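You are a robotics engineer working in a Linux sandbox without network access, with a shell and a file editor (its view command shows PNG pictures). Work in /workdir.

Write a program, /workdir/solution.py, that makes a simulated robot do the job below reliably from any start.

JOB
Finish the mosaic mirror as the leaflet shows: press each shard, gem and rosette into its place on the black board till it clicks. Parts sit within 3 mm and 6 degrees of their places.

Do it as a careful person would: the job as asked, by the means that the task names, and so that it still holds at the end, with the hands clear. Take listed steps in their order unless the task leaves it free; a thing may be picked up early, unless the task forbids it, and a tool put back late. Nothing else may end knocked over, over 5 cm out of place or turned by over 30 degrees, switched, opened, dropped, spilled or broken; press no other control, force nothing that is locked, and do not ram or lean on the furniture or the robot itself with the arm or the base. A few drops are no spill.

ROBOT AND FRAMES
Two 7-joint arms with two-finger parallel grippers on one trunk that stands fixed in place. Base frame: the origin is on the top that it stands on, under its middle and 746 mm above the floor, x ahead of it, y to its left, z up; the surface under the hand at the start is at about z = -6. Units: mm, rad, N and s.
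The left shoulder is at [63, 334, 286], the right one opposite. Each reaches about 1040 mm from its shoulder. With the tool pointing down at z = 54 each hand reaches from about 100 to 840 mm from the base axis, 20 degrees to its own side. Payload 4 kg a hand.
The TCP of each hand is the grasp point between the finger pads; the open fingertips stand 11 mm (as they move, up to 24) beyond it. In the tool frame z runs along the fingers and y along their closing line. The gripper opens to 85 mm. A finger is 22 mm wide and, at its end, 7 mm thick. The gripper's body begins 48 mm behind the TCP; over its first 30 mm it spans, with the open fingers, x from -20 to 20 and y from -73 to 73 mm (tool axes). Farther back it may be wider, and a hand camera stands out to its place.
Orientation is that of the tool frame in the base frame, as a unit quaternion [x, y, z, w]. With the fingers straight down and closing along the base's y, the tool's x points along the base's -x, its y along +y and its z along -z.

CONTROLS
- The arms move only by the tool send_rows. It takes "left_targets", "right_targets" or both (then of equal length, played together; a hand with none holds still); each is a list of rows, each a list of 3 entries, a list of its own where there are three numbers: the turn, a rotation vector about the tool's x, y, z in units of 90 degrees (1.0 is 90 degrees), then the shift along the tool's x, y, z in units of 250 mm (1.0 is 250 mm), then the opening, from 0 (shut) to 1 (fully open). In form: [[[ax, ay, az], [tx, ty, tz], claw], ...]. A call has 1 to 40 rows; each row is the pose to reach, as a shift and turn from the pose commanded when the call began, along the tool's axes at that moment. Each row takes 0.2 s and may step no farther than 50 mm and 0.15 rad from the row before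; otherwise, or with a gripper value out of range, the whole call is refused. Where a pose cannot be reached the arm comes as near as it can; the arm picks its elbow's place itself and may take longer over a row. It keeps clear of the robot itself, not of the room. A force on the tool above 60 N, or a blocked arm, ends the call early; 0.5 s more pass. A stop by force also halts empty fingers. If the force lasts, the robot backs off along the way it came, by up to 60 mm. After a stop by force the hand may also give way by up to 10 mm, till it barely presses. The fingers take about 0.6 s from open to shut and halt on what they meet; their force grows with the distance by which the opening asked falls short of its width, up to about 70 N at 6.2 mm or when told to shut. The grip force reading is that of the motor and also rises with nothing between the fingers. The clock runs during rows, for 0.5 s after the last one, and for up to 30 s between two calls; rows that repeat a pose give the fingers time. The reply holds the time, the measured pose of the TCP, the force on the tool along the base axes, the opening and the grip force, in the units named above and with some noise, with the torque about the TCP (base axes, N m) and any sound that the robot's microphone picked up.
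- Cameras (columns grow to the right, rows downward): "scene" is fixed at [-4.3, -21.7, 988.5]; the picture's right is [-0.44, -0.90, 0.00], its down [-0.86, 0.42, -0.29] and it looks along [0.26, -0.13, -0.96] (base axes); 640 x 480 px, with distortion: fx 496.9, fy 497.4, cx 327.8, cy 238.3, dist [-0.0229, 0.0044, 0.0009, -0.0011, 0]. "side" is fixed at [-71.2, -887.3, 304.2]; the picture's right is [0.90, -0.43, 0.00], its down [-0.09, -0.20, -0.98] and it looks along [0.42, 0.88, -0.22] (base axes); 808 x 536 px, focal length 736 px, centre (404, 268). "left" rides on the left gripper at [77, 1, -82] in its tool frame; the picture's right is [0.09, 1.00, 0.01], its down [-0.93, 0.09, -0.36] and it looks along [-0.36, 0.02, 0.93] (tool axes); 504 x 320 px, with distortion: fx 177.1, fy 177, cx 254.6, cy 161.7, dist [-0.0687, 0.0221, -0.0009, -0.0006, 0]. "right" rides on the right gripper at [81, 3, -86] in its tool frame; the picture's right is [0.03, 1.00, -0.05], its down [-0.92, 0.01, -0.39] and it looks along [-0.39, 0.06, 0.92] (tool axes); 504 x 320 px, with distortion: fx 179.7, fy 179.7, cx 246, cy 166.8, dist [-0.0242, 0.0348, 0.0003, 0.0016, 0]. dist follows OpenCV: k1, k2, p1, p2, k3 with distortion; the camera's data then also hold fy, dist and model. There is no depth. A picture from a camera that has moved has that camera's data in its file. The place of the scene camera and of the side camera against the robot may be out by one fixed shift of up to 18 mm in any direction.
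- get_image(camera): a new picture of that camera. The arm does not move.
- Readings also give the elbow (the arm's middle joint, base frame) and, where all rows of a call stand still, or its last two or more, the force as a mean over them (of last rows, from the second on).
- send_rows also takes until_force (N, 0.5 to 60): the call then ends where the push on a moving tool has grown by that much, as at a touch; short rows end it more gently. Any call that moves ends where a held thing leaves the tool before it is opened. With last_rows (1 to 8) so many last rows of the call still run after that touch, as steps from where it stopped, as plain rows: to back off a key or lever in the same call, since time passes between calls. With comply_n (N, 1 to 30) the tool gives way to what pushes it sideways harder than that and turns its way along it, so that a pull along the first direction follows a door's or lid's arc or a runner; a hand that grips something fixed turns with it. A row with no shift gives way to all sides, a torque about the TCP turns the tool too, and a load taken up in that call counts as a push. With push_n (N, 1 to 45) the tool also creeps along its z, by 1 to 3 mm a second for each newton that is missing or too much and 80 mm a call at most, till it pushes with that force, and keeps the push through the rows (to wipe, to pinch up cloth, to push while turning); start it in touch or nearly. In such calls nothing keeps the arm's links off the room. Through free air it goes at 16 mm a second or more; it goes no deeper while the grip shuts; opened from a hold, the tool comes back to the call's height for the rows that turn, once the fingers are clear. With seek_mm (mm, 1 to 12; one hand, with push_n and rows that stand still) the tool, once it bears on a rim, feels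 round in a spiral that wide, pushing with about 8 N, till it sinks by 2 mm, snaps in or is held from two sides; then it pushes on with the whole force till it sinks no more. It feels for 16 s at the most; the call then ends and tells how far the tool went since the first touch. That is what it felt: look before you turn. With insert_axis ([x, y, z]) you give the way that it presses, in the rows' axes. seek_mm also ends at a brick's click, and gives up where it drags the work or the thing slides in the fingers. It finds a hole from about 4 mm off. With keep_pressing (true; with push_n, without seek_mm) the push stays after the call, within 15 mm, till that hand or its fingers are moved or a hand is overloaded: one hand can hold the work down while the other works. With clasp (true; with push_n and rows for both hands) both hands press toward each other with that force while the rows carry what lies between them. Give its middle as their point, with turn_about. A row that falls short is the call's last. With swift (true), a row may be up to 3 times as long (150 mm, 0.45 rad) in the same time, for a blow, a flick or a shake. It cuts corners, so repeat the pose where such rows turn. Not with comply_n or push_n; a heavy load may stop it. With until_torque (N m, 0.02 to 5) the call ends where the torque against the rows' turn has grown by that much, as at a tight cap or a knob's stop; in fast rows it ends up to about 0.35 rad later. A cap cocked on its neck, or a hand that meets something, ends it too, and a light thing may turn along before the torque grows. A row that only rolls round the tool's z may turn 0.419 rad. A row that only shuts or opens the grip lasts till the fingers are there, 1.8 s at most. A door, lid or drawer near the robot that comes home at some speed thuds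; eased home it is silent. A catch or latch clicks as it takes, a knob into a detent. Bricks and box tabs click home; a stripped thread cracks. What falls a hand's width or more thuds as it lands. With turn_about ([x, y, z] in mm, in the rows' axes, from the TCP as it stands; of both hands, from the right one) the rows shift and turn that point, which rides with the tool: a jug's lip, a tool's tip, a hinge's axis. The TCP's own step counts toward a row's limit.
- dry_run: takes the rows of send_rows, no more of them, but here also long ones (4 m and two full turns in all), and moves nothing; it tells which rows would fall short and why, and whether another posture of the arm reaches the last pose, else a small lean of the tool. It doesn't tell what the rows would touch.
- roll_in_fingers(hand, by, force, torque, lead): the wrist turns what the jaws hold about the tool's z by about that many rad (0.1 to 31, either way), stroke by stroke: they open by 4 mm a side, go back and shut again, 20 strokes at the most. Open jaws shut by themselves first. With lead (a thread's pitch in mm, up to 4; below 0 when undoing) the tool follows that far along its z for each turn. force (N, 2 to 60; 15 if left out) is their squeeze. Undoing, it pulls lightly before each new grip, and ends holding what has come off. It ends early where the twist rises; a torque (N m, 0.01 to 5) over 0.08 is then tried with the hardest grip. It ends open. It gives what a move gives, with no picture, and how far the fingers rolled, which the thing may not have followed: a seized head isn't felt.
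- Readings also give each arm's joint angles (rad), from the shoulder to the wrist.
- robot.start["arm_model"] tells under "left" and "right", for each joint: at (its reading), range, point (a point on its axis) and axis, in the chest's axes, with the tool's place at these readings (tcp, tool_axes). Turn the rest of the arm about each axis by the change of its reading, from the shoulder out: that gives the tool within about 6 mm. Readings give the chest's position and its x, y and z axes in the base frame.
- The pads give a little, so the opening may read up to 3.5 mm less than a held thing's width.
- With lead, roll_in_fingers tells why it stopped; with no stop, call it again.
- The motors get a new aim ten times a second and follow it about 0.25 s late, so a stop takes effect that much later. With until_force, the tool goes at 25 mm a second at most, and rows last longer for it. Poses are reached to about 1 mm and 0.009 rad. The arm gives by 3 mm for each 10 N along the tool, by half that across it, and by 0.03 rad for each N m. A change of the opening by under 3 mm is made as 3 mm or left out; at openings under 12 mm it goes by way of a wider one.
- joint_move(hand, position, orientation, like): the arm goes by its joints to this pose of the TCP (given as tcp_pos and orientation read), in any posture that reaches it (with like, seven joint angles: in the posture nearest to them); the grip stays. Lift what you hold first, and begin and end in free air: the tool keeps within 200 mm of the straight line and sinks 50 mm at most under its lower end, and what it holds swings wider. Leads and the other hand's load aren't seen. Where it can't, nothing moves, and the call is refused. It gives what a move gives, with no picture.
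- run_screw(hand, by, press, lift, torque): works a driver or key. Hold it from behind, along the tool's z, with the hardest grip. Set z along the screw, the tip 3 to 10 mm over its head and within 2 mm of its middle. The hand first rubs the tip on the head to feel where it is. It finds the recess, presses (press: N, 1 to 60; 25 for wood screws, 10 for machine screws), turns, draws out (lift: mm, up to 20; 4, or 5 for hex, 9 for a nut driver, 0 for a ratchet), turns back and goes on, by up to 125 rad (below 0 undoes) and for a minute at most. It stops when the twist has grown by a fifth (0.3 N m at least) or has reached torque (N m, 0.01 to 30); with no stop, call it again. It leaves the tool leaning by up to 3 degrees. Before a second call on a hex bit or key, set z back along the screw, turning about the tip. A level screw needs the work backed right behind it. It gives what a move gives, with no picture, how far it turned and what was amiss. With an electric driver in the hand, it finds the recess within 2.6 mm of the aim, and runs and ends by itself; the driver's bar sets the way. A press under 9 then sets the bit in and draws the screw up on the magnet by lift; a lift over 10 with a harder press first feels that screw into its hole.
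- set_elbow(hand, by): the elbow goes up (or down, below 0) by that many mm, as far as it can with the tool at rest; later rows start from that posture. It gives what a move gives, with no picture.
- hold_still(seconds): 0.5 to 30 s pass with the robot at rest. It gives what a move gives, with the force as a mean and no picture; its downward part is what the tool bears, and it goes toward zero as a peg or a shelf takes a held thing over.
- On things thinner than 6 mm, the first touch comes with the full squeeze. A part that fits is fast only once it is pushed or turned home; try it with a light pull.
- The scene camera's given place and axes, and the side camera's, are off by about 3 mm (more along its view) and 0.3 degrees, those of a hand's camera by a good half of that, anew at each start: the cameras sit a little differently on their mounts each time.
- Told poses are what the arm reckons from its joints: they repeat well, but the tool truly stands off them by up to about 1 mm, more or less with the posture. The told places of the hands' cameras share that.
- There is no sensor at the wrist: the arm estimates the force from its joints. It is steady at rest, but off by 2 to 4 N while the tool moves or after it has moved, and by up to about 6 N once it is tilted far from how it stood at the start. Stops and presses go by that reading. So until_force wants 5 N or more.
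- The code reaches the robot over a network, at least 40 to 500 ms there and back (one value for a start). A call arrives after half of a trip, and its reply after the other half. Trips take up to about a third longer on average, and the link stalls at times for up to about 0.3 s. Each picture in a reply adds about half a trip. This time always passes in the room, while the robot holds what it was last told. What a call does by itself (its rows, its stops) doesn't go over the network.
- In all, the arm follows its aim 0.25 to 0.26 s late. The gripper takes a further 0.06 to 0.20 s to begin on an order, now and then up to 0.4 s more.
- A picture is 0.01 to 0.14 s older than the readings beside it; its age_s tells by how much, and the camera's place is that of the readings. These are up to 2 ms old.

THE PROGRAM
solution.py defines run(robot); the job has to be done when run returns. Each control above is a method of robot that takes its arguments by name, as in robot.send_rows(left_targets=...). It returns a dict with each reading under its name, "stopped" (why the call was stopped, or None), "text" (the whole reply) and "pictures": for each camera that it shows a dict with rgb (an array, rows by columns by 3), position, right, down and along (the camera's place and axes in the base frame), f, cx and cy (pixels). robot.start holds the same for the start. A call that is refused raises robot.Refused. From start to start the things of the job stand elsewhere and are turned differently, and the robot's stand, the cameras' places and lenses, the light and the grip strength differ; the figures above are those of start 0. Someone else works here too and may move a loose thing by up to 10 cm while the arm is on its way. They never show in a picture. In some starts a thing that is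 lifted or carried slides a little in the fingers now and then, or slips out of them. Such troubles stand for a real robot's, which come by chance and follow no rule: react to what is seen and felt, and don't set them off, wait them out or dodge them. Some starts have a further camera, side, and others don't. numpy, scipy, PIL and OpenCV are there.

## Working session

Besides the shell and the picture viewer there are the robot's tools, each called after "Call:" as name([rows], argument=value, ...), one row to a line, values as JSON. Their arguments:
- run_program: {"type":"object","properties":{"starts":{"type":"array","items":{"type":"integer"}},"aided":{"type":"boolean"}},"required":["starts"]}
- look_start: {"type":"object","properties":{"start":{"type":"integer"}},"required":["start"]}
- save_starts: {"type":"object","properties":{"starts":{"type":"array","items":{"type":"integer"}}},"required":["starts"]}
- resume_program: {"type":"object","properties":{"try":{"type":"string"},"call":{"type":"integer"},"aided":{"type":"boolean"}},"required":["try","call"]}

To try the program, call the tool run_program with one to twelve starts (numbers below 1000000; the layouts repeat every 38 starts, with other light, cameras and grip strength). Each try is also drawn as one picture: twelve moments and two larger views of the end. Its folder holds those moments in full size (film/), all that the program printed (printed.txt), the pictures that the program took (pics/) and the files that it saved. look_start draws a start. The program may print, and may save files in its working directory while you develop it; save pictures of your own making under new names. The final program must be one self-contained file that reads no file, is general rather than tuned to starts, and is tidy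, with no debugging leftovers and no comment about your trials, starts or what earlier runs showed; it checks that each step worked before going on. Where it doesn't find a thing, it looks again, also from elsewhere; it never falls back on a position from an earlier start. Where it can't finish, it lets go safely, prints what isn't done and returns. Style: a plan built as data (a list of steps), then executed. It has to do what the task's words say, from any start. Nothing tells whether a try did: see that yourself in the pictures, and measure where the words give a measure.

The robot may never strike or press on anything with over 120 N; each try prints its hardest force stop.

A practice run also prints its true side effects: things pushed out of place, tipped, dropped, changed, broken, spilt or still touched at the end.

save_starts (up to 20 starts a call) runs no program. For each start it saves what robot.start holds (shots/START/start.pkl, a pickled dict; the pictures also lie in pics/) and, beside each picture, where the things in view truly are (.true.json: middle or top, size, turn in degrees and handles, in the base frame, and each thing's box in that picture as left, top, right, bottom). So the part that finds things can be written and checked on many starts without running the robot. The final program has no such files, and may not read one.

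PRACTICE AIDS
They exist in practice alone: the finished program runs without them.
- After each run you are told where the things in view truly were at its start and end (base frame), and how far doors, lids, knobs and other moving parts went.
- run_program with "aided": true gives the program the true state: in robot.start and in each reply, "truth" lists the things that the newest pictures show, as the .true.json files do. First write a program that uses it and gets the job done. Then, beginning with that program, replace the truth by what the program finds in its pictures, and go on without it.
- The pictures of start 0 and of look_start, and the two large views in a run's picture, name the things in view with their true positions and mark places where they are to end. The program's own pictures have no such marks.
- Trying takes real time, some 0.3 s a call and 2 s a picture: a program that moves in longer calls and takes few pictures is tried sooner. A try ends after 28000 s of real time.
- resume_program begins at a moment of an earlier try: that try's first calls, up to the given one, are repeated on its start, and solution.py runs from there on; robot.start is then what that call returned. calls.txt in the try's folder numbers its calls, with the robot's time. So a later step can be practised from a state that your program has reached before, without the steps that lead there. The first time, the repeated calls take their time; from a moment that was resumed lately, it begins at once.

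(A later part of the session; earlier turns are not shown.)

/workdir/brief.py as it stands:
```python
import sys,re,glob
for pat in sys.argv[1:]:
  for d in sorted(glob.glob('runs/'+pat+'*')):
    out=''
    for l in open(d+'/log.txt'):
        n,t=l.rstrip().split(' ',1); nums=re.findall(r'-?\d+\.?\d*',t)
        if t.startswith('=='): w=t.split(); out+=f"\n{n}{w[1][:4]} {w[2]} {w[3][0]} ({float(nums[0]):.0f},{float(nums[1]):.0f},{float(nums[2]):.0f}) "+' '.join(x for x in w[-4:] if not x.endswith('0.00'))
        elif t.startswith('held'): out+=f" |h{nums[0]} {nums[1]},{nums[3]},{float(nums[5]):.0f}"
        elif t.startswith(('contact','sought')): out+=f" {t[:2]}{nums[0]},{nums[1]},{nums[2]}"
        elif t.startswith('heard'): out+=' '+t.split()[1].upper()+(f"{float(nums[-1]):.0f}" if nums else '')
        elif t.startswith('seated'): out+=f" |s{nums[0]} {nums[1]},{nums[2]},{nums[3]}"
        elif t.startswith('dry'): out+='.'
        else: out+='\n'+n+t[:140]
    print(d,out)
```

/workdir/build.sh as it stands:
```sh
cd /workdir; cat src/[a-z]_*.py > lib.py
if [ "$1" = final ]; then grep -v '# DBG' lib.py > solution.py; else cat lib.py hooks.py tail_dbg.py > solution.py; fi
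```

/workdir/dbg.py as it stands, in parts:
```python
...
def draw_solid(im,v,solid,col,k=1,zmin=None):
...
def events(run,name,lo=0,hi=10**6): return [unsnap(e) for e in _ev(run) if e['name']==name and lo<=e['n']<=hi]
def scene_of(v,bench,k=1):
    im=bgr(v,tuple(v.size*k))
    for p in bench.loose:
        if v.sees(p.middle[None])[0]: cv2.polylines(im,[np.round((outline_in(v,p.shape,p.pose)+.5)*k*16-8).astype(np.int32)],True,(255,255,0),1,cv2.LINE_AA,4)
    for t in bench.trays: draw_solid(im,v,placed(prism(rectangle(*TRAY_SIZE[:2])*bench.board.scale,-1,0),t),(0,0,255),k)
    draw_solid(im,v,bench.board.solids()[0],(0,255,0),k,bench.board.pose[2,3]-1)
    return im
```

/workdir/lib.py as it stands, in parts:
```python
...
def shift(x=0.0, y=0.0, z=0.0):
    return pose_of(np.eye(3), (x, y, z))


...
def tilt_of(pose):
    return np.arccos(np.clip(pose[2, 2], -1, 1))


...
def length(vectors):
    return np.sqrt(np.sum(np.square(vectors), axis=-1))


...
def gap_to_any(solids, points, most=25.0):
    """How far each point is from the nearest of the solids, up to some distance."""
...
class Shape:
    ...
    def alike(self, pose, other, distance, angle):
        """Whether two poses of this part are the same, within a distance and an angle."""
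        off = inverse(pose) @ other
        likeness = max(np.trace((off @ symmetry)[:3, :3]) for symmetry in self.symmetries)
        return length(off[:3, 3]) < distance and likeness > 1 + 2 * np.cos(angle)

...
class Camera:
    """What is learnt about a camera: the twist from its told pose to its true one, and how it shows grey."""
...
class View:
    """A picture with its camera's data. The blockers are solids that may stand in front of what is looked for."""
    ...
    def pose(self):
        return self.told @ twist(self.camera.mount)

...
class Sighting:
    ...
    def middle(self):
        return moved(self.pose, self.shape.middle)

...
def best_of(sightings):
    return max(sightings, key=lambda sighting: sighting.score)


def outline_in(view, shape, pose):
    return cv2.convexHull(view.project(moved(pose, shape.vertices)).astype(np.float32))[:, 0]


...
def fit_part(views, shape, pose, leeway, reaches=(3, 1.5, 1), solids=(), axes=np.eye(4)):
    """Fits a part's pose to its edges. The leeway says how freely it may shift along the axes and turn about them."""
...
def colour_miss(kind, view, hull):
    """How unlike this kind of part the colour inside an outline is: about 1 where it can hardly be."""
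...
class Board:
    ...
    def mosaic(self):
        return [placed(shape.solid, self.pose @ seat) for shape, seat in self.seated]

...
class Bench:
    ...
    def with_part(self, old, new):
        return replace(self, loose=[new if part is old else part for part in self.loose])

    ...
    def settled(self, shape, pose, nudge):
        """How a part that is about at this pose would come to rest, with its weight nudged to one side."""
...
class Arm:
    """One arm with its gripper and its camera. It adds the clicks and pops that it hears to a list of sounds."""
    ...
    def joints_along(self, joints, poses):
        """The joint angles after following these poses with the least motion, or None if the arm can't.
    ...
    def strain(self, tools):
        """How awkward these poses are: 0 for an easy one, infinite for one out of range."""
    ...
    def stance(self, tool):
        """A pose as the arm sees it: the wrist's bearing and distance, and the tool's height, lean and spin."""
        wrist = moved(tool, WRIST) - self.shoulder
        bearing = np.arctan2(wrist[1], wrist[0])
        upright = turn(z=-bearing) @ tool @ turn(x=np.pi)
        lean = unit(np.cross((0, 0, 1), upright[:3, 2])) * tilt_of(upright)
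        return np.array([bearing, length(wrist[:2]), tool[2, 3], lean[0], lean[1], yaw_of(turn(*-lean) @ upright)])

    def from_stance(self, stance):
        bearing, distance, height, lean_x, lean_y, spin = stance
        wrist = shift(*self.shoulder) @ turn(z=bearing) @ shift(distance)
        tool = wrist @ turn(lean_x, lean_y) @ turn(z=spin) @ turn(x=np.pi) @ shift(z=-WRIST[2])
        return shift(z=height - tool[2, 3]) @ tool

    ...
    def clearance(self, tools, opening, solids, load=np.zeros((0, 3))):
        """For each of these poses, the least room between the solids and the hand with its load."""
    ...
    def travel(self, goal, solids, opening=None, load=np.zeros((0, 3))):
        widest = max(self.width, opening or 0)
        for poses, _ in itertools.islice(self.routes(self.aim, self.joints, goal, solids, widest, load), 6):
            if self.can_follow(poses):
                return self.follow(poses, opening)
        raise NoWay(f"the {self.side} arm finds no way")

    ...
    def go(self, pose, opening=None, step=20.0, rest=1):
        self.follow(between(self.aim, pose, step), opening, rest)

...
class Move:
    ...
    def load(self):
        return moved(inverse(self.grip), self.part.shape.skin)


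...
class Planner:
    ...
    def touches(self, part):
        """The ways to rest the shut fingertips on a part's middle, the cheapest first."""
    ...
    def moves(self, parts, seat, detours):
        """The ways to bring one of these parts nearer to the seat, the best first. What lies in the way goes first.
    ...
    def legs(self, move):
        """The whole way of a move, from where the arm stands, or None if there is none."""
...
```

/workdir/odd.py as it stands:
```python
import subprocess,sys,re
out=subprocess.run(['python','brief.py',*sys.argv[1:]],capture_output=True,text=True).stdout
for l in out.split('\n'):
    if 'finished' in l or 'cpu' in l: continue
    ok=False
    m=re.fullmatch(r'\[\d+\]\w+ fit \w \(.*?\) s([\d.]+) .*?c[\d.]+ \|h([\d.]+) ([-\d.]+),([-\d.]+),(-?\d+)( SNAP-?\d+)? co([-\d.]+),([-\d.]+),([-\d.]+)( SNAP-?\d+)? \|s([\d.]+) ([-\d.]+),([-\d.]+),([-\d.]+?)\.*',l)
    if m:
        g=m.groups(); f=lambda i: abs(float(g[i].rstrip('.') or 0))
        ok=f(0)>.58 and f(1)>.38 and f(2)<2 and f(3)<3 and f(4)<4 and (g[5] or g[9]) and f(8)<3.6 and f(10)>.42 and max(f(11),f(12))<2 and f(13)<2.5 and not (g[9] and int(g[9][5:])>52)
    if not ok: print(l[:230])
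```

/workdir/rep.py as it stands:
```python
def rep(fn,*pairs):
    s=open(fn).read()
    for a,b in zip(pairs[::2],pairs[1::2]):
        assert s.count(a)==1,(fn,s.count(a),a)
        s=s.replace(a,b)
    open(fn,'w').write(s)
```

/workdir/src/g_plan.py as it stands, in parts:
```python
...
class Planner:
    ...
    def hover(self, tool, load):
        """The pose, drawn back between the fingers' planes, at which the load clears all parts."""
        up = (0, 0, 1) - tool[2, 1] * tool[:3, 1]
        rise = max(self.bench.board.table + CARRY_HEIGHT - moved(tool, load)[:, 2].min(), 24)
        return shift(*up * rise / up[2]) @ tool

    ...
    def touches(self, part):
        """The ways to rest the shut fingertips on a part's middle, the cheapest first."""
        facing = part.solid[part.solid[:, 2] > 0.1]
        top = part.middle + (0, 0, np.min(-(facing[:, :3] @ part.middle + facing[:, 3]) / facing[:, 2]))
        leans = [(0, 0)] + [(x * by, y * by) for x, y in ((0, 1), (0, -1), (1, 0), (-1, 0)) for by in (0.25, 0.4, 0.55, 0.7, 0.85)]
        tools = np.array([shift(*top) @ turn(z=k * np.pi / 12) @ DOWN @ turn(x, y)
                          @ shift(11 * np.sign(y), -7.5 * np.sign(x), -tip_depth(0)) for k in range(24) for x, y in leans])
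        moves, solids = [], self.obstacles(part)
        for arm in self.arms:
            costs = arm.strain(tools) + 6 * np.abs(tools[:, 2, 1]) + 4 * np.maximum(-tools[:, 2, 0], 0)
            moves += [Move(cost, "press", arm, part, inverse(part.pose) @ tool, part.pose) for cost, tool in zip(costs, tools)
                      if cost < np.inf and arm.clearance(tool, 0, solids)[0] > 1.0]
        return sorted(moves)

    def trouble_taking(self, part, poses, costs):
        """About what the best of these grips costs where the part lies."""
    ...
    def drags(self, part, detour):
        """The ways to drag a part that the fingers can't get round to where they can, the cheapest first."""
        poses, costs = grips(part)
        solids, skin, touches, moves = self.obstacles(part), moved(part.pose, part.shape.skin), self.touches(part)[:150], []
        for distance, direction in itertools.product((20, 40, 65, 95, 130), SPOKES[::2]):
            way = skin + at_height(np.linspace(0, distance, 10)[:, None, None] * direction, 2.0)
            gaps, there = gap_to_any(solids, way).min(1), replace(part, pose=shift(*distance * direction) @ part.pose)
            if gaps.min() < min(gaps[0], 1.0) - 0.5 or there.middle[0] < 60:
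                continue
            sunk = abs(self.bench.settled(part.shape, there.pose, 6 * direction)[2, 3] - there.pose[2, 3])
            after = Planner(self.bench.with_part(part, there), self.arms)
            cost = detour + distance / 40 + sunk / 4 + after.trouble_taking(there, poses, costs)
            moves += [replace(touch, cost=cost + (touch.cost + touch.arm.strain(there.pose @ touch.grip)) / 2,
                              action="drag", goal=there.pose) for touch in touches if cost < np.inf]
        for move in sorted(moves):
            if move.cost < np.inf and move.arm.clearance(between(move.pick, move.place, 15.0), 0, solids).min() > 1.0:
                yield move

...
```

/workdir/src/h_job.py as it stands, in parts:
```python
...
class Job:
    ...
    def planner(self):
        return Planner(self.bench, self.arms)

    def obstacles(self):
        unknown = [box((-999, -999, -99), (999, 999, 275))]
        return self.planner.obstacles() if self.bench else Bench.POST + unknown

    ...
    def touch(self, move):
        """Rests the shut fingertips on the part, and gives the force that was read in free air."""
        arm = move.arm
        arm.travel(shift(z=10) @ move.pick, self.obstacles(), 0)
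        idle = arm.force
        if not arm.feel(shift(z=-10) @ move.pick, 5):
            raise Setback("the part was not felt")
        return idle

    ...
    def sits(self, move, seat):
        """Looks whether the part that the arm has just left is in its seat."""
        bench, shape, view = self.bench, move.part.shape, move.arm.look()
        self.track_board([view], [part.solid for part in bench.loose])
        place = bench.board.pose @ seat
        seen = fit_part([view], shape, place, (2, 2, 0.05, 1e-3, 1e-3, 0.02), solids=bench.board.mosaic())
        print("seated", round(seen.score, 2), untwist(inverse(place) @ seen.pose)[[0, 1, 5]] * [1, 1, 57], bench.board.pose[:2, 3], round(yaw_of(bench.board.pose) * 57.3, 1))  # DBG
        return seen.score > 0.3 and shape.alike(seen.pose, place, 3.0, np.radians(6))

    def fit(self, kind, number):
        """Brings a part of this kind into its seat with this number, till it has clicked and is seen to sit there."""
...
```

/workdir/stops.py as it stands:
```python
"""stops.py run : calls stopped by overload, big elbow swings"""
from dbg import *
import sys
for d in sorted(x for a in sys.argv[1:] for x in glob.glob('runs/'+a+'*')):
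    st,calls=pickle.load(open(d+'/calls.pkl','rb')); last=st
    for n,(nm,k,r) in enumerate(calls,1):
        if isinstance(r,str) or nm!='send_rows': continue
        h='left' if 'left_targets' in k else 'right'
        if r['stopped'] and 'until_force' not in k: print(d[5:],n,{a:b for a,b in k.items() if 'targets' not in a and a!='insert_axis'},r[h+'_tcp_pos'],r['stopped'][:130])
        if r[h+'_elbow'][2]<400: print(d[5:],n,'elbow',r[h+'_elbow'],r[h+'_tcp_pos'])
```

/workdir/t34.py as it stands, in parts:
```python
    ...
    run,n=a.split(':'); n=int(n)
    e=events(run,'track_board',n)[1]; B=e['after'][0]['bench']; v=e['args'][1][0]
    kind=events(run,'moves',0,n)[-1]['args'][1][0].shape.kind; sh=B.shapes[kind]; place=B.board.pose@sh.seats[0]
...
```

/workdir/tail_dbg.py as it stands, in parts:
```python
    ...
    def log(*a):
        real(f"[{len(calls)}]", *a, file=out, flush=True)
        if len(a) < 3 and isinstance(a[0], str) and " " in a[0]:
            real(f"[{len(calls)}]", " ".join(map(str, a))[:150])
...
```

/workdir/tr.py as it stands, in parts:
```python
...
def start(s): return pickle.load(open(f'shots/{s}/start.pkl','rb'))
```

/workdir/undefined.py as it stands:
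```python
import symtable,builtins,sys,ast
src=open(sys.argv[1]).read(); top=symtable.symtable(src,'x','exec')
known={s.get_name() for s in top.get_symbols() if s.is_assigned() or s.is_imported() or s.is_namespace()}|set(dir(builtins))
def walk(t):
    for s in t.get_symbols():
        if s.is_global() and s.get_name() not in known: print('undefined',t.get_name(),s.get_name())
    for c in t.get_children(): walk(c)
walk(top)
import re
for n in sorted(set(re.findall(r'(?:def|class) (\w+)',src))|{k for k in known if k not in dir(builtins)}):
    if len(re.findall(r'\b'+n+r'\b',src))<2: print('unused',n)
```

```bash
cd /workdir && cat > t35.py <<'EOF'
from dbg import *
import sys,re
R=[]
for d in sorted(glob.glob('runs/01[78]_*')):
    run=d.split('/')[1]
    T=events(run,'track_board'); M=events(run,'moves')
    for l in open(d+'/log.txt'):
        if ' seated ' in l:
            n=int(l[1:l.index(']')]); e=[e for e in T if e['n']<=n][-1]; m=[e for e in M if e['n']<n-3][-1]
            B=e['after'][0]['bench']; v=e['args'][1][0]; sh=m['args'][1][0].shape
            place=min((B.board.pose@s for s in sh.seats),key=lambda p:length(p[:3,3]-m['args'][2][:3,3]))
            o=[fit_part([v], sh, place, (g, g, 0.05, 1e-3, 1e-3, g/100), solids=B.board.mosaic()) for g in (.15,2)]
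            R.append((run,sh.kind,[round(x.score,2) for x in o],[round(length((x.pose-place)[:3,3]),1) for x in o]))
print(len(R))
for r in sorted(R,key=lambda r:-r[3][1])[:8]: print(r)
print()
for r in sorted(R,key=lambda r:max(r[2]))[:6]: print(r)
EOF
python t35.py | sed 's/np.float64//g'; cat > t36.py <<'EOF'
from dbg import *; from tr import *
import sys
B,k,i=pickle.load(open(sys.argv[1],'rb')); st=start(int(sys.argv[1].split('_')[1]))
class R: start=st
arms=[Arm(R,h,[]) for h in('left','right')]
for a in arms: a.aim=a.from_stance([a.outward*.7,262,450,0,0,0]); a.joints=a.joints_along(np.array([-.7,-.12,0,1.51,0,1.75,0]),[a.aim])
pl=Planner(B,arms); p=[p for p in B.loose if p.shape.kind==k][0]
print(p.middle,tilt_of(p.pose),len(pl.touches(p)))
for m in itertools.islice(pl.moves([p],B.board.pose@p.shape.seats[i],1),8): print(m.action,m.arm.side,round(m.cost,1),m.arm.stance(m.pick),m.goal[:2,3],bool(pl.legs(m)))
v=View(st['pictures']['scene'],Camera(None)); v.rgb*=0; im=scene_of(v,B,2)
for so in B.fixtures+[a.column[0] for a in arms]: draw_solid(im,v,so,(0,255,0),2,B.board.table)
cv2.imwrite('v/o.png',cv2.resize(im,(900,675)))
EOF
python t36.py v/none_33_6_red.pkl
```

```text
159
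('018_start75', 'orange', [(0.43), (0.69)], [(0.1), (3.1)])
('018_start46', 'yellow', [(0.62), (0.59)], [(0.1), (3.0)])
('017_start73', 'orange', [(0.52), (0.74)], [(0.1), (2.4)])
('018_start48', 'orange', [(0.59), (0.67)], [(0.1), (2.3)])
('018_start48', 'red', [(0.74), (0.78)], [(0.1), (2.0)])
('018_start41', 'orange', [(0.51), (0.76)], [(0.2), (1.8)])
('018_start75', 'orange', [(0.7), (0.55)], [(0.1), (1.8)])
('017_start44', 'yellow', [(0.71), (0.68)], [(0.1), (1.7)])

('017_start44', 'orange', [(0.44), (0.49)], [(0.1), (0.6)])
('017_start71', 'orange', [(0.41), (0.49)], [(0.0), (0.9)])
('018_start50', 'red', [(0.47), (0.5)], [(0.2), (1.1)])
('017_start71', 'rosette', [(0.5), (0.54)], [(0.1), (1.2)])
('017_start57', 'orange', [(0.55), (0.5)], [(0.1), (0.2)])
('017_start70', 'yellow', [(0.56), (0.53)], [(0.2), (1.2)])
[182.89 247.69   6.87] 0.5546346670532639 399
```

```bash
cd /workdir && python - <<'EOF'
from rep import rep
rep('src/h_job.py','''        seen = fit_part([view], shape, place, (2, 2, 0.05, 1e-3, 1e-3, 0.02), solids=bench.board.mosaic())
''','''        fits = [fit_part([view], shape, place, (give, give, 0.05, 1e-3, 1e-3, give / 100), solids=bench.board.mosaic())
                for give in (0.15, 2.0)]
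        seen = best_of(fit for fit in fits if shape.alike(fit.pose, place, 3.0, np.radians(6)))
        seen.score -= 0.1 * colour_miss(shape.kind, view, outline_in(view, shape, seen.pose))
''','''        return seen.score > 0.3 and shape.alike(seen.pose, place, 3.0, np.radians(6))
''','''        return seen.score > 0.3
''','''        arm.travel(shift(z=10) @ move.pick, self.obstacles(), 0)
        idle''','''        arm.travel(self.planner.hover(move.pick, move.load), self.obstacles(), 0)
        arm.go(shift(z=10) @ move.pick)
        idle''')
rep('src/g_plan.py','''            gaps, there = gap_to_any(solids, way).min(1), replace(part, pose=shift(*distance * direction) @ part.pose)
            if gaps.min() < min(gaps[0], 1.0) - 0.5 or there.middle[0] < 60:
                continue
            sunk = abs(self.bench.settled(part.shape, there.pose, 6 * direction)[2, 3] - there.pose[2, 3])
            after = Planner(self.bench.with_part(part, there), self.arms)
            cost = detour + distance / 40 + sunk / 4 + after.trouble_taking(there, poses, costs)
            moves += [replace(touch, cost=cost + (touch.cost + touch.arm.strain(there.pose @ touch.grip)) / 2,
                              action="drag", goal=there.pose) for touch in touches if cost < np.inf]
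''','''            gaps, goal = gap_to_any(solids, way).min(1), shift(*distance * direction) @ part.pose
            if gaps.min() < min(gaps[0], 1.0) - 0.5 or goal[0, 3] < min(60, part.pose[0, 3]):
                continue
            there = replace(part, pose=self.bench.settled(part.shape, goal, 6 * direction))
            after = Planner(self.bench.with_part(part, there), self.arms)
            cost = detour + distance / 40 + abs((there.pose - goal)[2, 3]) / 4 + after.trouble_taking(there, poses, costs)
            moves += [replace(touch, cost=cost + (touch.cost + touch.arm.strain(goal @ touch.grip)) / 2, action="drag", goal=goal)
                      for touch in touches if cost < np.inf]
''','''arm.clearance(tool, 0, solids)[0] > 1.0]''','''arm.clearance([tool, shift(z=10) @ tool], 0, solids).min() > 1.0]''')
EOF
sh build.sh; python t36.py v/none_33_6_red.pkl
sed -i 's/R.append((run,sh.kind,\[round(x.score,2) for x in o\]/R.append((run,sh.kind+" %.2f"%colour_miss(sh.kind,v,outline_in(v,sh,place)),[round(x.score-.1*colour_miss(sh.kind,v,outline_in(v,sh,place)),2) for x in o]/' t35.py; echo 'print(sorted([(r[1].split()[1],r[1].split()[0]) for r in R])[-8:])' >> t35.py; python t35.py | sed 's/np.float64//g' | tail -7
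```

```text
[182.89 247.69   6.87] 0.5546346670532639 399
drag right 12.7 [  1.36 590.48  40.45  -0.     0.    -0.05] [188.59 206.46] True
drag right 12.7 [  1.36 590.48  40.45  -0.     0.     0.21] [188.59 206.46] True
drag right 12.8 [  1.36 590.48  40.45  -0.     0.    -0.31] [188.59 206.46] True
drag right 12.8 [  1.36 590.48  40.45  -0.     0.     0.47] [188.59 206.46] True
drag right 12.8 [  1.36 590.48  40.45  -0.     0.    -0.58] [188.59 206.46] True
drag right 12.8 [  1.36 590.48  40.45  -0.     0.    -0.84] [188.59 206.46] True
drag right 12.8 [  1.36 590.48  40.45  -0.     0.    -1.1 ] [188.59 206.46] True
drag right 12.9 [  1.36 590.48  40.45   0.     0.    -1.36] [188.59 206.46] True
('017_start44', 'orange 0.01', [(0.44), (0.49)], [(0.1), (0.6)])
('017_start71', 'orange 0.00', [(0.41), (0.49)], [(0.0), (0.9)])
('018_start50', 'red 0.05', [(0.46), (0.49)], [(0.2), (1.1)])
('017_start57', 'orange 0.01', [(0.54), (0.5)], [(0.1), (0.2)])
('017_start71', 'rosette 0.00', [(0.5), (0.54)], [(0.1), (1.2)])
('017_start70', 'yellow 0.00', [(0.56), (0.53)], [(0.2), (1.2)])
[('0.07', 'teal'), ('0.09', 'green'), ('0.09', 'green'), ('0.11', 'pink'), ('0.12', 'pink'), ('0.13', 'green'), ('0.15', 'pink'), ('0.17', 'green')]
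```

```bash
cd /workdir && sed -i 's/seen.score -= 0.1 \* colour_miss/seen.score -= 0.2 * colour_miss/' src/h_job.py && sh build.sh && python undefined.py lib.py; python -c "
import random; random.seed(1)
print([l+38*random.randrange(5,26000) for l in [18,1,2,4,9,11,13,15,16,17,20,21,22,23,24,25,26,27,28,29,30,31,34,36]])"; df -h /workdir | tail -1; du -sh runs
```

```text
[167484, 708929, 951218, 78740, 317803, 146995, 617095, 947735, 559870, 588219, 811548, 472893, 982284, 261615, 117064, 607683, 35480, 485591, 539058, 756571, 949384, 955465, 2846, 866664]
/dev/vda        252G  5.1G   77G   7% /
3.1G	runs
```

Call:
run_program(starts=[167484,708929,951218,78740,317803,146995,617095,947735])

```text
start 167484: the program ran to its end; ended at 806 s after 433 calls; force stops 0; side effects: none; picture: runs/019_start167484/film.png
truly, at the start (base frame, mm): black mirror board middle [309.0, -22.0, 8.0], turned -88.0 degrees; blue shard middle [368.0, -190.0, 18.0], turned 55.0 degrees; yellow shard middle [141.0, 218.0, 6.0], turned 18.0 degrees; pink shard middle [304.0, 301.0, 18.0], turned -76.0 degrees; teal shard middle [243.0, -371.0, 18.0], turned -119.0 degrees; orange shard middle [198.0, -246.0, 18.0], turned -8.0 degrees; purple shard middle [326.0, 223.0, 18.0], turned -44.0 degrees; green shard middle [327.0, -364.0, 18.0], turned 74.0 degrees; red shard middle [181.0, 387.0, 6.0], turned -46.0 degrees; white gem middle [422.0, 246.0, 18.0], turned -46.0 degrees; white gem middle [398.0, -287.0, 18.0], turned 147.0 degrees; gold rosette middle [407.0, 328.0, 13.0], turned -158.0 degrees; gold rosette middle [423.0, -217.0, 13.0], turned -8.0 degrees; gold rosette middle [415.0, 186.0, 13.0], turned -179.0 degrees; gold rosette middle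 [433.0, -359.0, 13.0], turned -27.0 degrees; mirror leaflet middle [601.0, -11.0, 131.0], turned -85.0 degrees
truly, at the end (base frame, mm): black mirror board middle [309.0, -22.0, 8.0], turned -88.0 degrees; blue shard middle [350.0, -68.0, 20.0], turned -88.0 degrees; yellow shard middle [366.0, -19.0, 20.0], turned -87.0 degrees; pink shard middle [342.0, 32.0, 20.0], turned -88.0 degrees; teal shard middle [296.0, 45.0, 20.0], turned -88.0 degrees; orange shard middle [198.0, -246.0, 18.0], turned -8.0 degrees; purple shard middle [326.0, 223.0, 18.0], turned -44.0 degrees; green shard middle [327.0, -364.0, 18.0], turned 74.0 degrees; red shard middle [181.0, 387.0, 6.0], turned -46.0 degrees; white gem middle [422.0, 246.0, 18.0], turned -46.0 degrees; white gem middle [398.0, -287.0, 18.0], turned 147.0 degrees; gold rosette middle [407.0, 328.0, 13.0], turned -158.0 degrees; gold rosette middle [423.0, -217.0, 13.0], turned -8.0 degrees; gold rosette middle [415.0, 186.0, 13.0], turned -179.0 degrees; gold rosette middle [433.0, -359.0, 13.0], turned -27.0 degrees; blue shorts middle [419.0, 508.0, 36.0], its own corners (two of the hem, then the upper outer ends) [[427.0, 554.0, 4.0], [298.0, 537.0, 4.0], [306.0, 432.0, 8.0], [456.0, 417.0, 5.0]], the middle of its top edge [345.0, 483.0, 4.0], 18% lying open
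[169] press in the red shard: the red part is not where it was
[201] press in the red shard: there is no way to take the part
[236] press in the red shard: the red part is not where it was
[278] press in the red shard: there is no way to take the part
[314] press in the red shard: the red part is not where it was
[355] press in the red shard: there is no way to take the part
[390] press in the red shard: the red part is not where it was
[430] press in the red shard: there is no way to take the part
[433] Not done: press in the red shard; press in the green shard; press in the purple shard; press in the orange shard; press in gem 1; press in gem 2; pres

start 708929: the program ran to its end; ended at 784 s after 502 calls; force stops 0; side effects: none; picture: runs/019_start708929/film.png
truly, at the start (base frame, mm): black mirror board middle [354.0, 30.0, 8.0], turned -94.0 degrees; blue shard middle [324.0, -170.0, 18.0], turned -108.0 degrees; yellow shard middle [166.0, 279.0, 7.0], turned 47.0 degrees; pink shard middle [343.0, 338.0, 18.0], turned 159.0 degrees; teal shard middle [241.0, -302.0, 18.0], turned 39.0 degrees; orange shard middle [137.0, -230.0, 7.0], turned -131.0 degrees; purple shard middle [479.0, 285.0, 18.0], turned 67.0 degrees; green shard middle [309.0, -325.0, 18.0], turned -93.0 degrees; red shard middle [258.0, 399.0, 18.0], turned -174.0 degrees; white gem middle [376.0, 271.0, 18.0], turned 120.0 degrees; white gem middle [478.0, -252.0, 13.0], turned -71.0 degrees; gold rosette middle [450.0, 378.0, 14.0], turned 42.0 degrees; gold rosette middle [427.0, -178.0, 14.0], turned 92.0 degrees; gold rosette middle [451.0, 233.0, 14.0], turned -91.0 degrees; gold rosette middle [416.0, -322.0, 14.0], turned -61.0 degrees; mirror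 leaflet middle [607.0, 0.0, 132.0], turned -95.0 degrees
truly, at the end (base frame, mm): black mirror board middle [355.0, 31.0, 8.0], turned -94.0 degrees; blue shard middle [391.0, -20.0, 20.0], turned -94.0 degrees; yellow shard middle [412.0, 28.0, 20.0], turned -94.0 degrees; pink shard middle [394.0, 82.0, 20.0], turned -95.0 degrees; teal shard middle [349.0, 100.0, 20.0], turned -94.0 degrees; orange shard middle [295.0, 89.0, 20.0], turned -94.0 degrees; purple shard middle [276.0, 40.0, 20.0], turned -94.0 degrees; green shard middle [287.0, -12.0, 20.0], turned -94.0 degrees; red shard middle [341.0, -37.0, 20.0], turned -94.0 degrees; white gem middle [353.0, 148.0, 20.0], turned 86.0 degrees; white gem middle [335.0, -85.0, 20.0], turned 85.0 degrees; gold rosette middle [282.0, 153.0, 16.0], turned 113.0 degrees; gold rosette middle [406.0, -90.0, 16.0], turned 95.0 degrees; gold rosette middle [424.0, 142.0, 16.0], turned -96.0 degrees; gold rosette middle [264.0, -79.0, 16.0], turned -69.0 degrees; purple t-shirt middle [424.0, -501.0, 39.0], its own corners (two of the hem, then the upper outer ends) [[432.0, -421.0, 5.0], [447.0, -498.0, 5.0], [325.0, -513.0, 4.0], [500.0, -445.0, 6.0]], the middle of its top edge [367.0, -589.0, 5.0], 17% lying open
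[80] press in the teal shard: the left arm did not get there: stopped in row 18 (left hand): the held thing left the tool; the commanded pose is now the me
[128] press in the teal shard: the right arm did not get there: stopped in row 7 (right hand): the held thing left the tool; the commanded pose is now the m
[502] The mosaic mirror is finished.

start 951218: the program ran to its end; ended at 634 s after 399 calls; force stops 0; side effects: none; picture: runs/019_start951218/film.png
truly, at the start (base frame, mm): black mirror board middle [309.0, 47.0, 4.0], turned 7.0 degrees; blue shard middle [411.0, -159.0, 16.0], turned 133.0 degrees; yellow shard middle [254.0, 209.0, 16.0], turned -23.0 degrees; pink shard middle [384.0, -288.0, 16.0], turned 46.0 degrees; teal shard middle [309.0, -306.0, 16.0], turned -91.0 degrees; orange shard middle [184.0, -219.0, 3.0], turned 7.0 degrees; purple shard middle [435.0, 331.0, 16.0], turned -115.0 degrees; green shard middle [333.0, 360.0, 16.0], turned 9.0 degrees; red shard middle [183.0, 419.0, 14.0], turned -20.0 degrees; white gem middle [339.0, 248.0, 16.0], turned 71.0 degrees; white gem middle [506.0, -200.0, 16.0], turned 114.0 degrees; gold rosette middle [417.0, 398.0, 11.0], turned 65.0 degrees; gold rosette middle [480.0, -147.0, 11.0], turned 143.0 degrees; gold rosette middle [435.0, 237.0, 11.0], turned 107.0 degrees; gold rosette middle [497.0, -308.0, 11.0], turned 68.0 degrees; mirror leaflet middle [630.0, 31.0, 127.0], turned -85.0 degrees
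truly, at the end (base frame, mm): black mirror board middle [309.0, 46.0, 4.0], turned 7.0 degrees; blue shard middle [357.0, 97.0, 18.0], turned 7.0 degrees; yellow shard middle [299.0, 110.0, 18.0], turned 6.0 degrees; pink shard middle [244.0, 78.0, 18.0], turned 7.0 degrees; teal shard middle [234.0, 25.0, 18.0], turned 7.0 degrees; orange shard middle [258.0, -33.0, 18.0], turned 7.0 degrees; purple shard middle [316.0, -42.0, 18.0], turned 7.0 degrees; green shard middle [371.0, -19.0, 18.0], turned 7.0 degrees; red shard middle [386.0, 46.0, 18.0], turned 7.0 degrees; white gem middle [181.0, 18.0, 18.0], turned 7.0 degrees; white gem middle [440.0, 51.0, 18.0], turned -173.0 degrees; gold rosette middle [430.0, 130.0, 13.0], turned 121.0 degrees; gold rosette middle [191.0, -61.0, 13.0], turned -171.0 degrees; gold rosette middle [171.0, 97.0, 13.0], turned 127.0 degrees; gold rosette middle [450.0, -29.0, 13.0], turned 8.0 degrees
[399] The mosaic mirror is finished.

start 78740: the program ran to its end; ended at 879 s after 492 calls; force stops 0; side effects: none; picture: runs/019_start78740/film.png
truly, at the start (base frame, mm): black mirror board middle [316.0, -32.0, 3.0], turned -85.0 degrees; blue shard middle [440.0, 278.0, 14.0], turned 104.0 degrees; yellow shard middle [203.0, 149.0, 14.0], turned 52.0 degrees; pink shard middle [321.0, 310.0, 14.0], turned 23.0 degrees; teal shard middle [246.0, -383.0, 14.0], turned 84.0 degrees; orange shard middle [240.0, -227.0, 14.0], turned 61.0 degrees; purple shard middle [321.0, 216.0, 14.0], turned 139.0 degrees; green shard middle [373.0, -329.0, 14.0], turned 34.0 degrees; red shard middle [163.0, 265.0, 14.0], turned 78.0 degrees; white gem middle [358.0, -214.0, 14.0], turned 126.0 degrees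; white gem middle [434.0, -294.0, 14.0], turned 136.0 degrees; gold rosette middle [400.0, 330.0, 9.0], turned 106.0 degrees; gold rosette middle [448.0, -216.0, 9.0], turned -100.0 degrees; gold rosette middle [414.0, 173.0, 9.0], turned -83.0 degrees; gold rosette middle [461.0, -373.0, 9.0], turned -34.0 degrees; mirror leaflet middle [609.0, -32.0, 126.0], turned -85.0 degrees
truly, at the end (base frame, mm): black mirror board middle [317.0, -31.0, 3.0], turned -85.0 degrees; blue shard middle [365.0, -79.0, 16.0], turned -85.0 degrees; yellow shard middle [379.0, -24.0, 16.0], turned -85.0 degrees; pink shard middle [350.0, 31.0, 16.0], turned -84.0 degrees; teal shard middle [298.0, 42.0, 16.0], turned -85.0 degrees; orange shard middle [241.0, 21.0, 16.0], turned -85.0 degrees; purple shard middle [230.0, -35.0, 16.0], turned -85.0 degrees; green shard middle [251.0, -89.0, 16.0], turned -85.0 degrees; red shard middle [313.0, -107.0, 16.0], turned -85.0 degrees; white gem middle [293.0, 95.0, 16.0], turned 95.0 degrees; white gem middle [316.0, -159.0, 16.0], turned 95.0 degrees; gold rosette middle [216.0, 88.0, 11.0], turned 144.0 degrees; gold rosette middle [394.0, -152.0, 11.0], turned -84.0 degrees; gold rosette middle [371.0, 102.0, 11.0], turned -81.0 degrees; gold rosette middle [239.0, -166.0, 11.0], turned -87.0 degrees; blue shorts middle [405.0, 503.0, 30.0], its own corners (two of the hem, then the upper outer ends) [[411.0, 549.0, -2.0], [283.0, 528.0, -2.0], [293.0, 425.0, 2.0], [443.0, 412.0, -1.0]], the middle of its top edge [331.0, 476.0, -2.0], 18% lying open
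[105] press in the pink shard: the left arm did not get there: stopped in row 4 (left hand): the held thing left the tool; the commanded pose is now the mea
[220] press in the red shard: the red part is not where it was
[492] The mosaic mirror is finished.

start 317803: the program ran to its end; ended at 1107 s after 543 calls; force stops 0; side effects: none; picture: runs/019_start317803/film.png
truly, at the start (base frame, mm): black mirror board middle [337.0, -9.0, 0.0], turned -101.0 degrees; blue shard middle [410.0, 218.0, 10.0], turned 124.0 degrees; yellow shard middle [250.0, 227.0, 10.0], turned 12.0 degrees; pink shard middle [282.0, -312.0, 10.0], turned 170.0 degrees; teal shard middle [175.0, -321.0, 10.0], turned 84.0 degrees; orange shard middle [163.0, -220.0, 10.0], turned 22.0 degrees; purple shard middle [324.0, -222.0, 10.0], turned -5.0 degrees; green shard middle [429.0, 307.0, 10.0], turned 151.0 degrees; red shard middle [280.0, 408.0, 6.0], turned 95.0 degrees; white gem middle [505.0, 212.0, 10.0], turned -178.0 degrees; white gem middle [405.0, -322.0, 10.0], turned 37.0 degrees; gold rosette middle [512.0, 315.0, 6.0], turned 15.0 degrees; gold rosette middle [411.0, -223.0, 6.0], turned -76.0 degrees; gold rosette middle [484.0, 165.0, 6.0], turned -54.0 degrees; gold rosette middle [382.0, -374.0, 6.0], turned -37.0 degrees; second shard tray middle [296.0, -280.0, -4.0], turned -101.0 degrees
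truly, at the end (base frame, mm): black mirror board middle [338.0, -11.0, 0.0], turned -100.0 degrees; blue shard middle [370.0, -68.0, 13.0], turned -100.0 degrees; yellow shard middle [398.0, -20.0, 13.0], turned -100.0 degrees; pink shard middle [385.0, 39.0, 12.0], turned -99.0 degrees; teal shard middle [339.0, 62.0, 13.0], turned -100.0 degrees; orange shard middle [281.0, 57.0, 13.0], turned -100.0 degrees; purple shard middle [256.0, 8.0, 13.0], turned -100.0 degrees; green shard middle [261.0, -48.0, 13.0], turned -100.0 degrees; red shard middle [315.0, -81.0, 13.0], turned -101.0 degrees; white gem middle [349.0, 113.0, 13.0], turned -100.0 degrees; white gem middle [305.0, -131.0, 13.0], turned 80.0 degrees; gold rosette middle [274.0, 126.0, 8.0], turned 78.0 degrees; gold rosette middle [379.0, -144.0, 8.0], turned -103.0 degrees; gold rosette middle [423.0, 99.0, 8.0], turned -67.0 degrees; gold rosette middle [230.0, -117.0, 8.0], turned -74.0 degrees; purple t-shirt middle [362.0, -549.0, 30.0], its own corners (two of the hem, then the upper outer ends) [[382.0, -471.0, -4.0], [385.0, -549.0, -4.0], [262.0, -547.0, -5.0], [445.0, -503.0, -3.0]], the middle of its top edge [293.0, -630.0, -4.0], 17% lying open
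[103] press in the pink shard: the left arm did not get there: stopped in row 16 (left hand): the held thing left the tool; the commanded pose is now the me
[304] press in the orange shard: the fingers did not close on the part's sides
[543] The mosaic mirror is finished.

start 146995: the program ran to its end; ended at 687 s after 444 calls; force stops 0; side effects: none; picture: runs/019_start146995/film.png
truly, at the start (base frame, mm): black mirror board middle [351.0, -31.0, 2.0], turned -98.0 degrees; blue shard middle [517.0, 243.0, 13.0], turned 66.0 degrees; yellow shard middle [206.0, 240.0, 6.0], turned -20.0 degrees; pink shard middle [347.0, -353.0, 13.0], turned -64.0 degrees; teal shard middle [351.0, -232.0, 13.0], turned -72.0 degrees; orange shard middle [175.0, -238.0, 11.0], turned 133.0 degrees; purple shard middle [375.0, 145.0, 13.0], turned 91.0 degrees; green shard middle [391.0, 219.0, 13.0], turned 107.0 degrees; red shard middle [267.0, 370.0, 13.0], turned 24.0 degrees; white gem middle [252.0, -348.0, 13.0], turned -128.0 degrees; white gem middle [473.0, -339.0, 12.0], turned 80.0 degrees; gold rosette middle [513.0, 303.0, 9.0], turned -5.0 degrees; gold rosette middle [439.0, -240.0, 9.0], turned -81.0 degrees; gold rosette middle [492.0, 146.0, 9.0], turned 57.0 degrees; gold rosette middle [417.0, -397.0, 9.0], turned -52.0 degrees; mirror leaflet middle [639.0, -57.0, 125.0], turned -99.0 degrees
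truly, at the end (base frame, mm): black mirror board middle [352.0, -30.0, 2.0], turned -98.0 degrees; blue shard middle [388.0, -89.0, 16.0], turned -98.0 degrees; yellow shard middle [415.0, -38.0, 16.0], turned -98.0 degrees; pink shard middle [399.0, 23.0, 16.0], turned -98.0 degrees; teal shard middle [351.0, 46.0, 16.0], turned -99.0 degrees; orange shard middle [290.0, 38.0, 16.0], turned -98.0 degrees; purple shard middle [266.0, -14.0, 16.0], turned -98.0 degrees; green shard middle [274.0, -72.0, 16.0], turned -98.0 degrees; red shard middle [331.0, -103.0, 16.0], turned -98.0 degrees; white gem middle [322.0, -156.0, 16.0], turned -98.0 degrees; white gem middle [358.0, 98.0, 16.0], turned 82.0 degrees; gold rosette middle [281.0, 109.0, 11.0], turned 52.0 degrees; gold rosette middle [400.0, -167.0, 11.0], turned -71.0 degrees; gold rosette middle [436.0, 87.0, 11.0], turned 52.0 degrees; gold rosette middle [244.0, -145.0, 11.0], turned -71.0 degrees; purple t-shirt middle [403.0, -570.0, 32.0], its own corners (two of the hem, then the upper outer ends) [[418.0, -491.0, -2.0], [426.0, -569.0, -2.0], [303.0, -573.0, -3.0], [483.0, -520.0, -1.0]], the middle of its top edge [338.0, -652.0, -2.0], 17% lying open
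[73] press in the teal shard: the teal part is not where it was
[444] The mosaic mirror is finished.

start 617095: the program ran to its end; ended at 590 s after 407 calls; force stops 0; side effects: none; picture: runs/019_start617095/film.png
truly, at the start (base frame, mm): black mirror board middle [318.0, -72.0, 6.0], turned -78.0 degrees; blue shard middle [391.0, 214.0, 17.0], turned -7.0 degrees; yellow shard middle [102.0, 84.0, 9.0], turned 8.0 degrees; pink shard middle [276.0, 233.0, 17.0], turned -61.0 degrees; teal shard middle [310.0, -432.0, 17.0], turned -10.0 degrees; orange shard middle [262.0, -333.0, 17.0], turned -29.0 degrees; purple shard middle [254.0, 116.0, 17.0], turned 10.0 degrees; green shard middle [386.0, -378.0, 17.0], turned -106.0 degrees; red shard middle [130.0, 224.0, 17.0], turned 114.0 degrees; white gem middle [388.0, -262.0, 17.0], turned -167.0 degrees; white gem middle [488.0, -275.0, 17.0], turned 128.0 degrees; gold rosette middle [356.0, 296.0, 12.0], turned 122.0 degrees; gold rosette middle [459.0, -242.0, 12.0], turned -45.0 degrees; gold rosette middle [389.0, 143.0, 12.0], turned 57.0 degrees; gold rosette middle [496.0, -394.0, 12.0], turned 166.0 degrees; second shard tray middle [376.0, -342.0, 2.0], turned -76.0 degrees
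truly, at the end (base frame, mm): black mirror board middle [316.0, -73.0, 6.0], turned -78.0 degrees; blue shard middle [368.0, -115.0, 19.0], turned -78.0 degrees; yellow shard middle [377.0, -58.0, 19.0], turned -78.0 degrees; pink shard middle [342.0, -8.0, 19.0], turned -78.0 degrees; teal shard middle [290.0, -3.0, 19.0], turned -78.0 degrees; orange shard middle [236.0, -30.0, 19.0], turned -79.0 degrees; purple shard middle [231.0, -86.0, 19.0], turned -78.0 degrees; green shard middle [258.0, -137.0, 19.0], turned -78.0 degrees; red shard middle [321.0, -147.0, 19.0], turned -78.0 degrees; white gem middle [279.0, 48.0, 19.0], turned -78.0 degrees; white gem middle [330.0, -198.0, 19.0], turned 101.0 degrees; gold rosette middle [204.0, 33.0, 14.0], turned 112.0 degrees; gold rosette middle [405.0, -183.0, 14.0], turned -23.0 degrees; gold rosette middle [355.0, 64.0, 14.0], turned 39.0 degrees; gold rosette middle [254.0, -214.0, 14.0], turned 117.0 degrees; blue shorts middle [342.0, 469.0, 33.0], its own corners (two of the hem, then the upper outer ends) [[343.0, 516.0, 1.0], [218.0, 480.0, 1.0], [241.0, 378.0, 5.0], [391.0, 384.0, 2.0]], the middle of its top edge [272.0, 434.0, 1.0], 18% lying open
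[407] The mosaic mirror is finished.

start 947735: the program ran to its end; ended at 911 s after 572 calls; force stops 1, the hardest at 60 N; side effects: none; picture: runs/019_start947735/film.png
truly, at the start (base frame, mm): black mirror board middle [333.0, -61.0, 6.0], turned -78.0 degrees; blue shard middle [402.0, -285.0, 17.0], turned -99.0 degrees; yellow shard middle [263.0, -306.0, 17.0], turned -56.0 degrees; pink shard middle [401.0, -372.0, 17.0], turned 48.0 degrees; teal shard middle [349.0, -412.0, 17.0], turned -27.0 degrees; orange shard middle [183.0, 118.0, 17.0], turned 151.0 degrees; purple shard middle [532.0, -312.0, 17.0], turned 93.0 degrees; green shard middle [269.0, 253.0, 17.0], turned -72.0 degrees; red shard middle [114.0, 211.0, 13.0], turned -70.0 degrees; white gem middle [297.0, 147.0, 17.0], turned -173.0 degrees; white gem middle [362.0, 229.0, 17.0], turned -136.0 degrees; gold rosette middle [369.0, 308.0, 12.0], turned 76.0 degrees; gold rosette middle [492.0, -226.0, 12.0], turned -97.0 degrees; gold rosette middle [403.0, 154.0, 12.0], turned 167.0 degrees; gold rosette middle [531.0, -378.0, 12.0], turned -6.0 degrees; mirror leaflet middle [607.0, 19.0, 129.0], turned -79.0 degrees
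truly, at the end (base frame, mm): black mirror board middle [333.0, -67.0, 6.0], turned -77.0 degrees; blue shard middle [386.0, -108.0, 19.0], turned -77.0 degrees; yellow shard middle [394.0, -51.0, 19.0], turned -78.0 degrees; pink shard middle [358.0, -1.0, 19.0], turned -77.0 degrees; teal shard middle [305.0, 4.0, 19.0], turned -77.0 degrees; orange shard middle [252.0, -25.0, 19.0], turned -77.0 degrees; purple shard middle [248.0, -82.0, 19.0], turned -78.0 degrees; green shard middle [275.0, -132.0, 19.0], turned -76.0 degrees; red shard middle [339.0, -141.0, 19.0], turned -77.0 degrees; white gem middle [294.0, 55.0, 19.0], turned 103.0 degrees; white gem middle [349.0, -193.0, 19.0], turned 103.0 degrees; gold rosette middle [218.0, 38.0, 14.0], turned 102.0 degrees; gold rosette middle [425.0, -176.0, 14.0], turned -78.0 degrees; gold rosette middle [369.0, 72.0, 14.0], turned 162.0 degrees; gold rosette middle [273.0, -210.0, 14.0], turned -48.0 degrees; blue shorts middle [352.0, 480.0, 33.0], its own corners (two of the hem, then the upper outer ends) [[353.0, 527.0, 1.0], [228.0, 490.0, 1.0], [252.0, 388.0, 5.0], [402.0, 395.0, 2.0]], the middle of its top edge [283.0, 444.0, 1.0], 18% lying open
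[72] press in the teal shard: the teal part is not where it was
[307] press in the green shard: the left arm did not get there: stopped in row 1 (left hand): the held thing left the tool; the commanded pose is now the me
[572] The mosaic mirror is finished.
```

```bash
cd /workdir && python odd.py 019 | cut -c1-190; python stops.py 019 | cut -c1-200; cat insp.py; python insp.py 167484:169 167484:236
```

```text
runs/019_start146995 
[73]press in the teal shard: the teal part is not where it was
runs/019_start167484 
[118]yell fit r (140,221,6) s0.86 c0.9 |h0.55 -2.1,-0.,0 co-0.4,-0.3,2.9 SNAP37 |s0.71 0.2,1.4,-0.1
[169]press in the red shard: the red part is not where it was.
[201]press in the red shard: there is no way to take the part.
[236]press in the red shard: the red part is not where it was...
[278]press in the red shard: there is no way to take the part.
[314]press in the red shard: the red part is not where it was...
[355]press in the red shard: there is no way to take the part.
[390]press in the red shard: the red part is not where it was..
[430]press in the red shard: there is no way to take the part
[433]Not done: press in the red shard; press in the green shard; press in the purple shard; press in the orange shard; press in gem 1; press in g
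runs/019_start317803 
[96]pink fit l (284,-309,10) s0.88 c1.3
[103]press in the pink shard: the left arm did not get there: stopped in row 16 (left hand): the held thing left the tool; the commanded pose is 
[141]pink press l (382,43,15) s0.78 c0.0 SNAP39 POP1 SNAP-1 |s0.64 0.6,0.4,0.2
[299]oran fit l (165,-214,10) s0.79 c0.9
[304]press in the orange shard: the fingers did not close on the part's sides
[342]oran fit l (218,-229,10) s0.78 c0.9 |h0.68 -0.1,-0.,0 co-0.2,0.7,2.5
[371]oran press r (289,57,15) s0.73 c0.0 SNAP38 |s0.68 -0.2,-1.1,0.9
[497]rose fit l (512,315,10) s0.88 c0.5 |h0.5 -0.,0.,-0 co-0.1,-0.3,3.4 so-3.2,1.8,1.8 SNAP26 |s0.75 0.6,-0.2,0.
runs/019_start617095 
[122]yell fit l (102,87,9) s0.69 tilt0.20 lean0.19 c2.5 |h0.55 -0.1,-4.4,-0 co0.5,0.2,1.4 SNAP36 |s0.64 1.1,0.5,-0.6
[172]red fit r (130,227,16) s0.80 lean0.19 c3.2 |h0.6 -3.3,-0.,-0 co-0.5,-0.4,3.5 SNAP41 |s0.84 -0.3,0.9,-0.2
[245]oran fit l (267,-328,16) s0.80 c1.6 |h0.56 -0.2,-3.1,-0 co-0.,0.2,-1.3 SNAP22 |s0.72 0.,0.1,-0.
runs/019_start708929 
[73]teal fit l (242,-303,18) s0.88 c1.9
[80]press in the teal shard: the left arm did not get there: stopped in row 18 (left hand): the held thing left the tool; the commanded pose is 
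[118]teal fit r (354,-31,24) s0.80 c0.8 |h0.6 -0.2,0.1,-11
[128]press in the teal shard: the right arm did not get there: stopped in row 7 (right hand): the held thing left the tool; the commanded pose is
[167]teal press r (347,100,23) s0.94 c0.0 SNAP19 |s0.89 -0.4,0.,-0.3
runs/019_start78740 
[96]pink fit l (322,307,14) s0.82 c1.3 |h0.68 -0.,0.,-0
[105]press in the pink shard: the left arm did not get there: stopped in row 4 (left hand): the held thing left the tool; the commanded pose is n
[145]pink press l (347,32,19) s0.75 c0.0 SNAP21 POP-1 SNAP-1 |s0.72 0.,-0.,1.
[163]yell fit r (203,152,14) s0.83 c1.1 |h0.64 0.2,-0.,-0 co-0.2,0.3,7. |h0.56 0.,-6.3,-0 co-0.3,0.4,0.6 SNAP20 |s0.73 0.,0.,0.
[220]press in the red shard: the red part is not where it was
[423]rose fit r (448,-216,13) s0.88 c0.3 |h0.72 1.5,-0.,0 co-0.3,-0.5,10.1 SNAP2 so1.5,0.3,1.8 |s0.71 0.,0.,-0.
runs/019_start947735 
[72]press in the teal shard: the teal part is not where it was
[133]pink fit r (402,-377,16) s0.90 c1.0 |h0.57 0.2,1.2,0 co0.3,0.4,3.2
[162]pink press l (353,6,22) s0.85 c0.0 SNAP38 |s0.72 -0.1,0.2,0.1
[251]gree fit r (267,256,16) s0.89 c1.0 |h0.66 0.1,-1.,0 co-0.2,-0.2,1.4
[303]gree fit l (277,-122,26) s0.70 tilt0.20 c1.2
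[307]press in the green shard: the left arm did not get there: stopped in row 1 (left hand): the held thing left the tool; the commanded pose is 
[345]gree press r (273,-128,22) s0.87 c0.0 SNAP50 |s0.95 -0.1,-0.1,1.8
[415]gem fit r (298,146,16) s0.88 c0.7 |h0.52 0.4,-0.,-0 co0.,0.6,2.3
[441]gem press r (294,55,22) s0.97 c0.0 SNAP40 |s0.86 -0.1,0.1,0.
runs/019_start951218 
[120]yell fit r (254,212,15) s0.83 c0.9 |h0.56 2.6,0.,-0 co0.6,0.4,2.8 SNAP18 |s0.74 1.,0.3,0.1

019_start167484 349 elbow [388.1, -87.2, 391.0] [248.8, 330.1, 51.9]
019_start317803 103 {} [381.4, 42.4, 63.0] stopped in row 16 (left hand): the held thing left the tool; the commanded pose is now the measured one
019_start317803 508 {'push_n': 12, 'seek_mm': 4} [274.2, 125.7, 32.7] stopped in row 2 (left hand): it sank and bears again, or is held from two sides; the commanded pose is now the measured one
019_start708929 80 {} [355.7, 47.1, 69.7] stopped in row 18 (left hand): the held thing left the tool; the commanded pose is now the measured one
019_start708929 128 {} [352.6, 99.1, 70.9] stopped in row 7 (right hand): the held thing left the tool; the commanded pose is now the measured one
019_start708929 263 elbow [245.8, 30.1, 399.0] [258.4, 396.5, 42.3]
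019_start78740 105 {} [346.1, 30.4, 49.8] stopped in row 4 (left hand): the held thing left the tool; the commanded pose is now the measured one
019_start78740 434 {'push_n': 12, 'seek_mm': 4} [394.2, -152.1, 35.9] stopped in row 2 (right hand): it sank and bears again, or is held from two sides; the commanded pose is now the measured one
019_start947735 264 {} [276.2, -121.4, 38.0] stopped in row 3 (right hand): the force on the tool passed its limit at 60 N (the readings are from after the stop); the commande
019_start947735 307 {} [279.1, -118.2, 53.2] stopped in row 1 (left hand): the held thing left the tool; the commanded pose is now the measured one
"""insp.py run:n ... : inspection views with before (left) / after fits"""
from dbg import *
import sys
ims=[]
for a in sys.argv[1:]:
    r,n=a.split(':'); e=events('start'+r,'inspect',0,int(n))[-1]; b,views,p=e['after']
    print(a,e['n'],e['result'],p.middle,round(p.score,2),round(tilt_of(p.pose),2),'before',e['args'][2].middle)
    views=(views*2)[-2:]
    ims.append(np.hstack([label(crop(v,[p],320),a) for v in views]+[scene_of(views[0],b)]))
sheet(ims,1 if len(ims)<4 else 2)
167484:169 169 False [180.93 384.96   6.19] 0.8 0.0 before [180.93 384.96   6.19]
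167484:236 236 False [180.7  385.02   6.19] 0.8 0.0 before [180.7  385.02   6.19]
```

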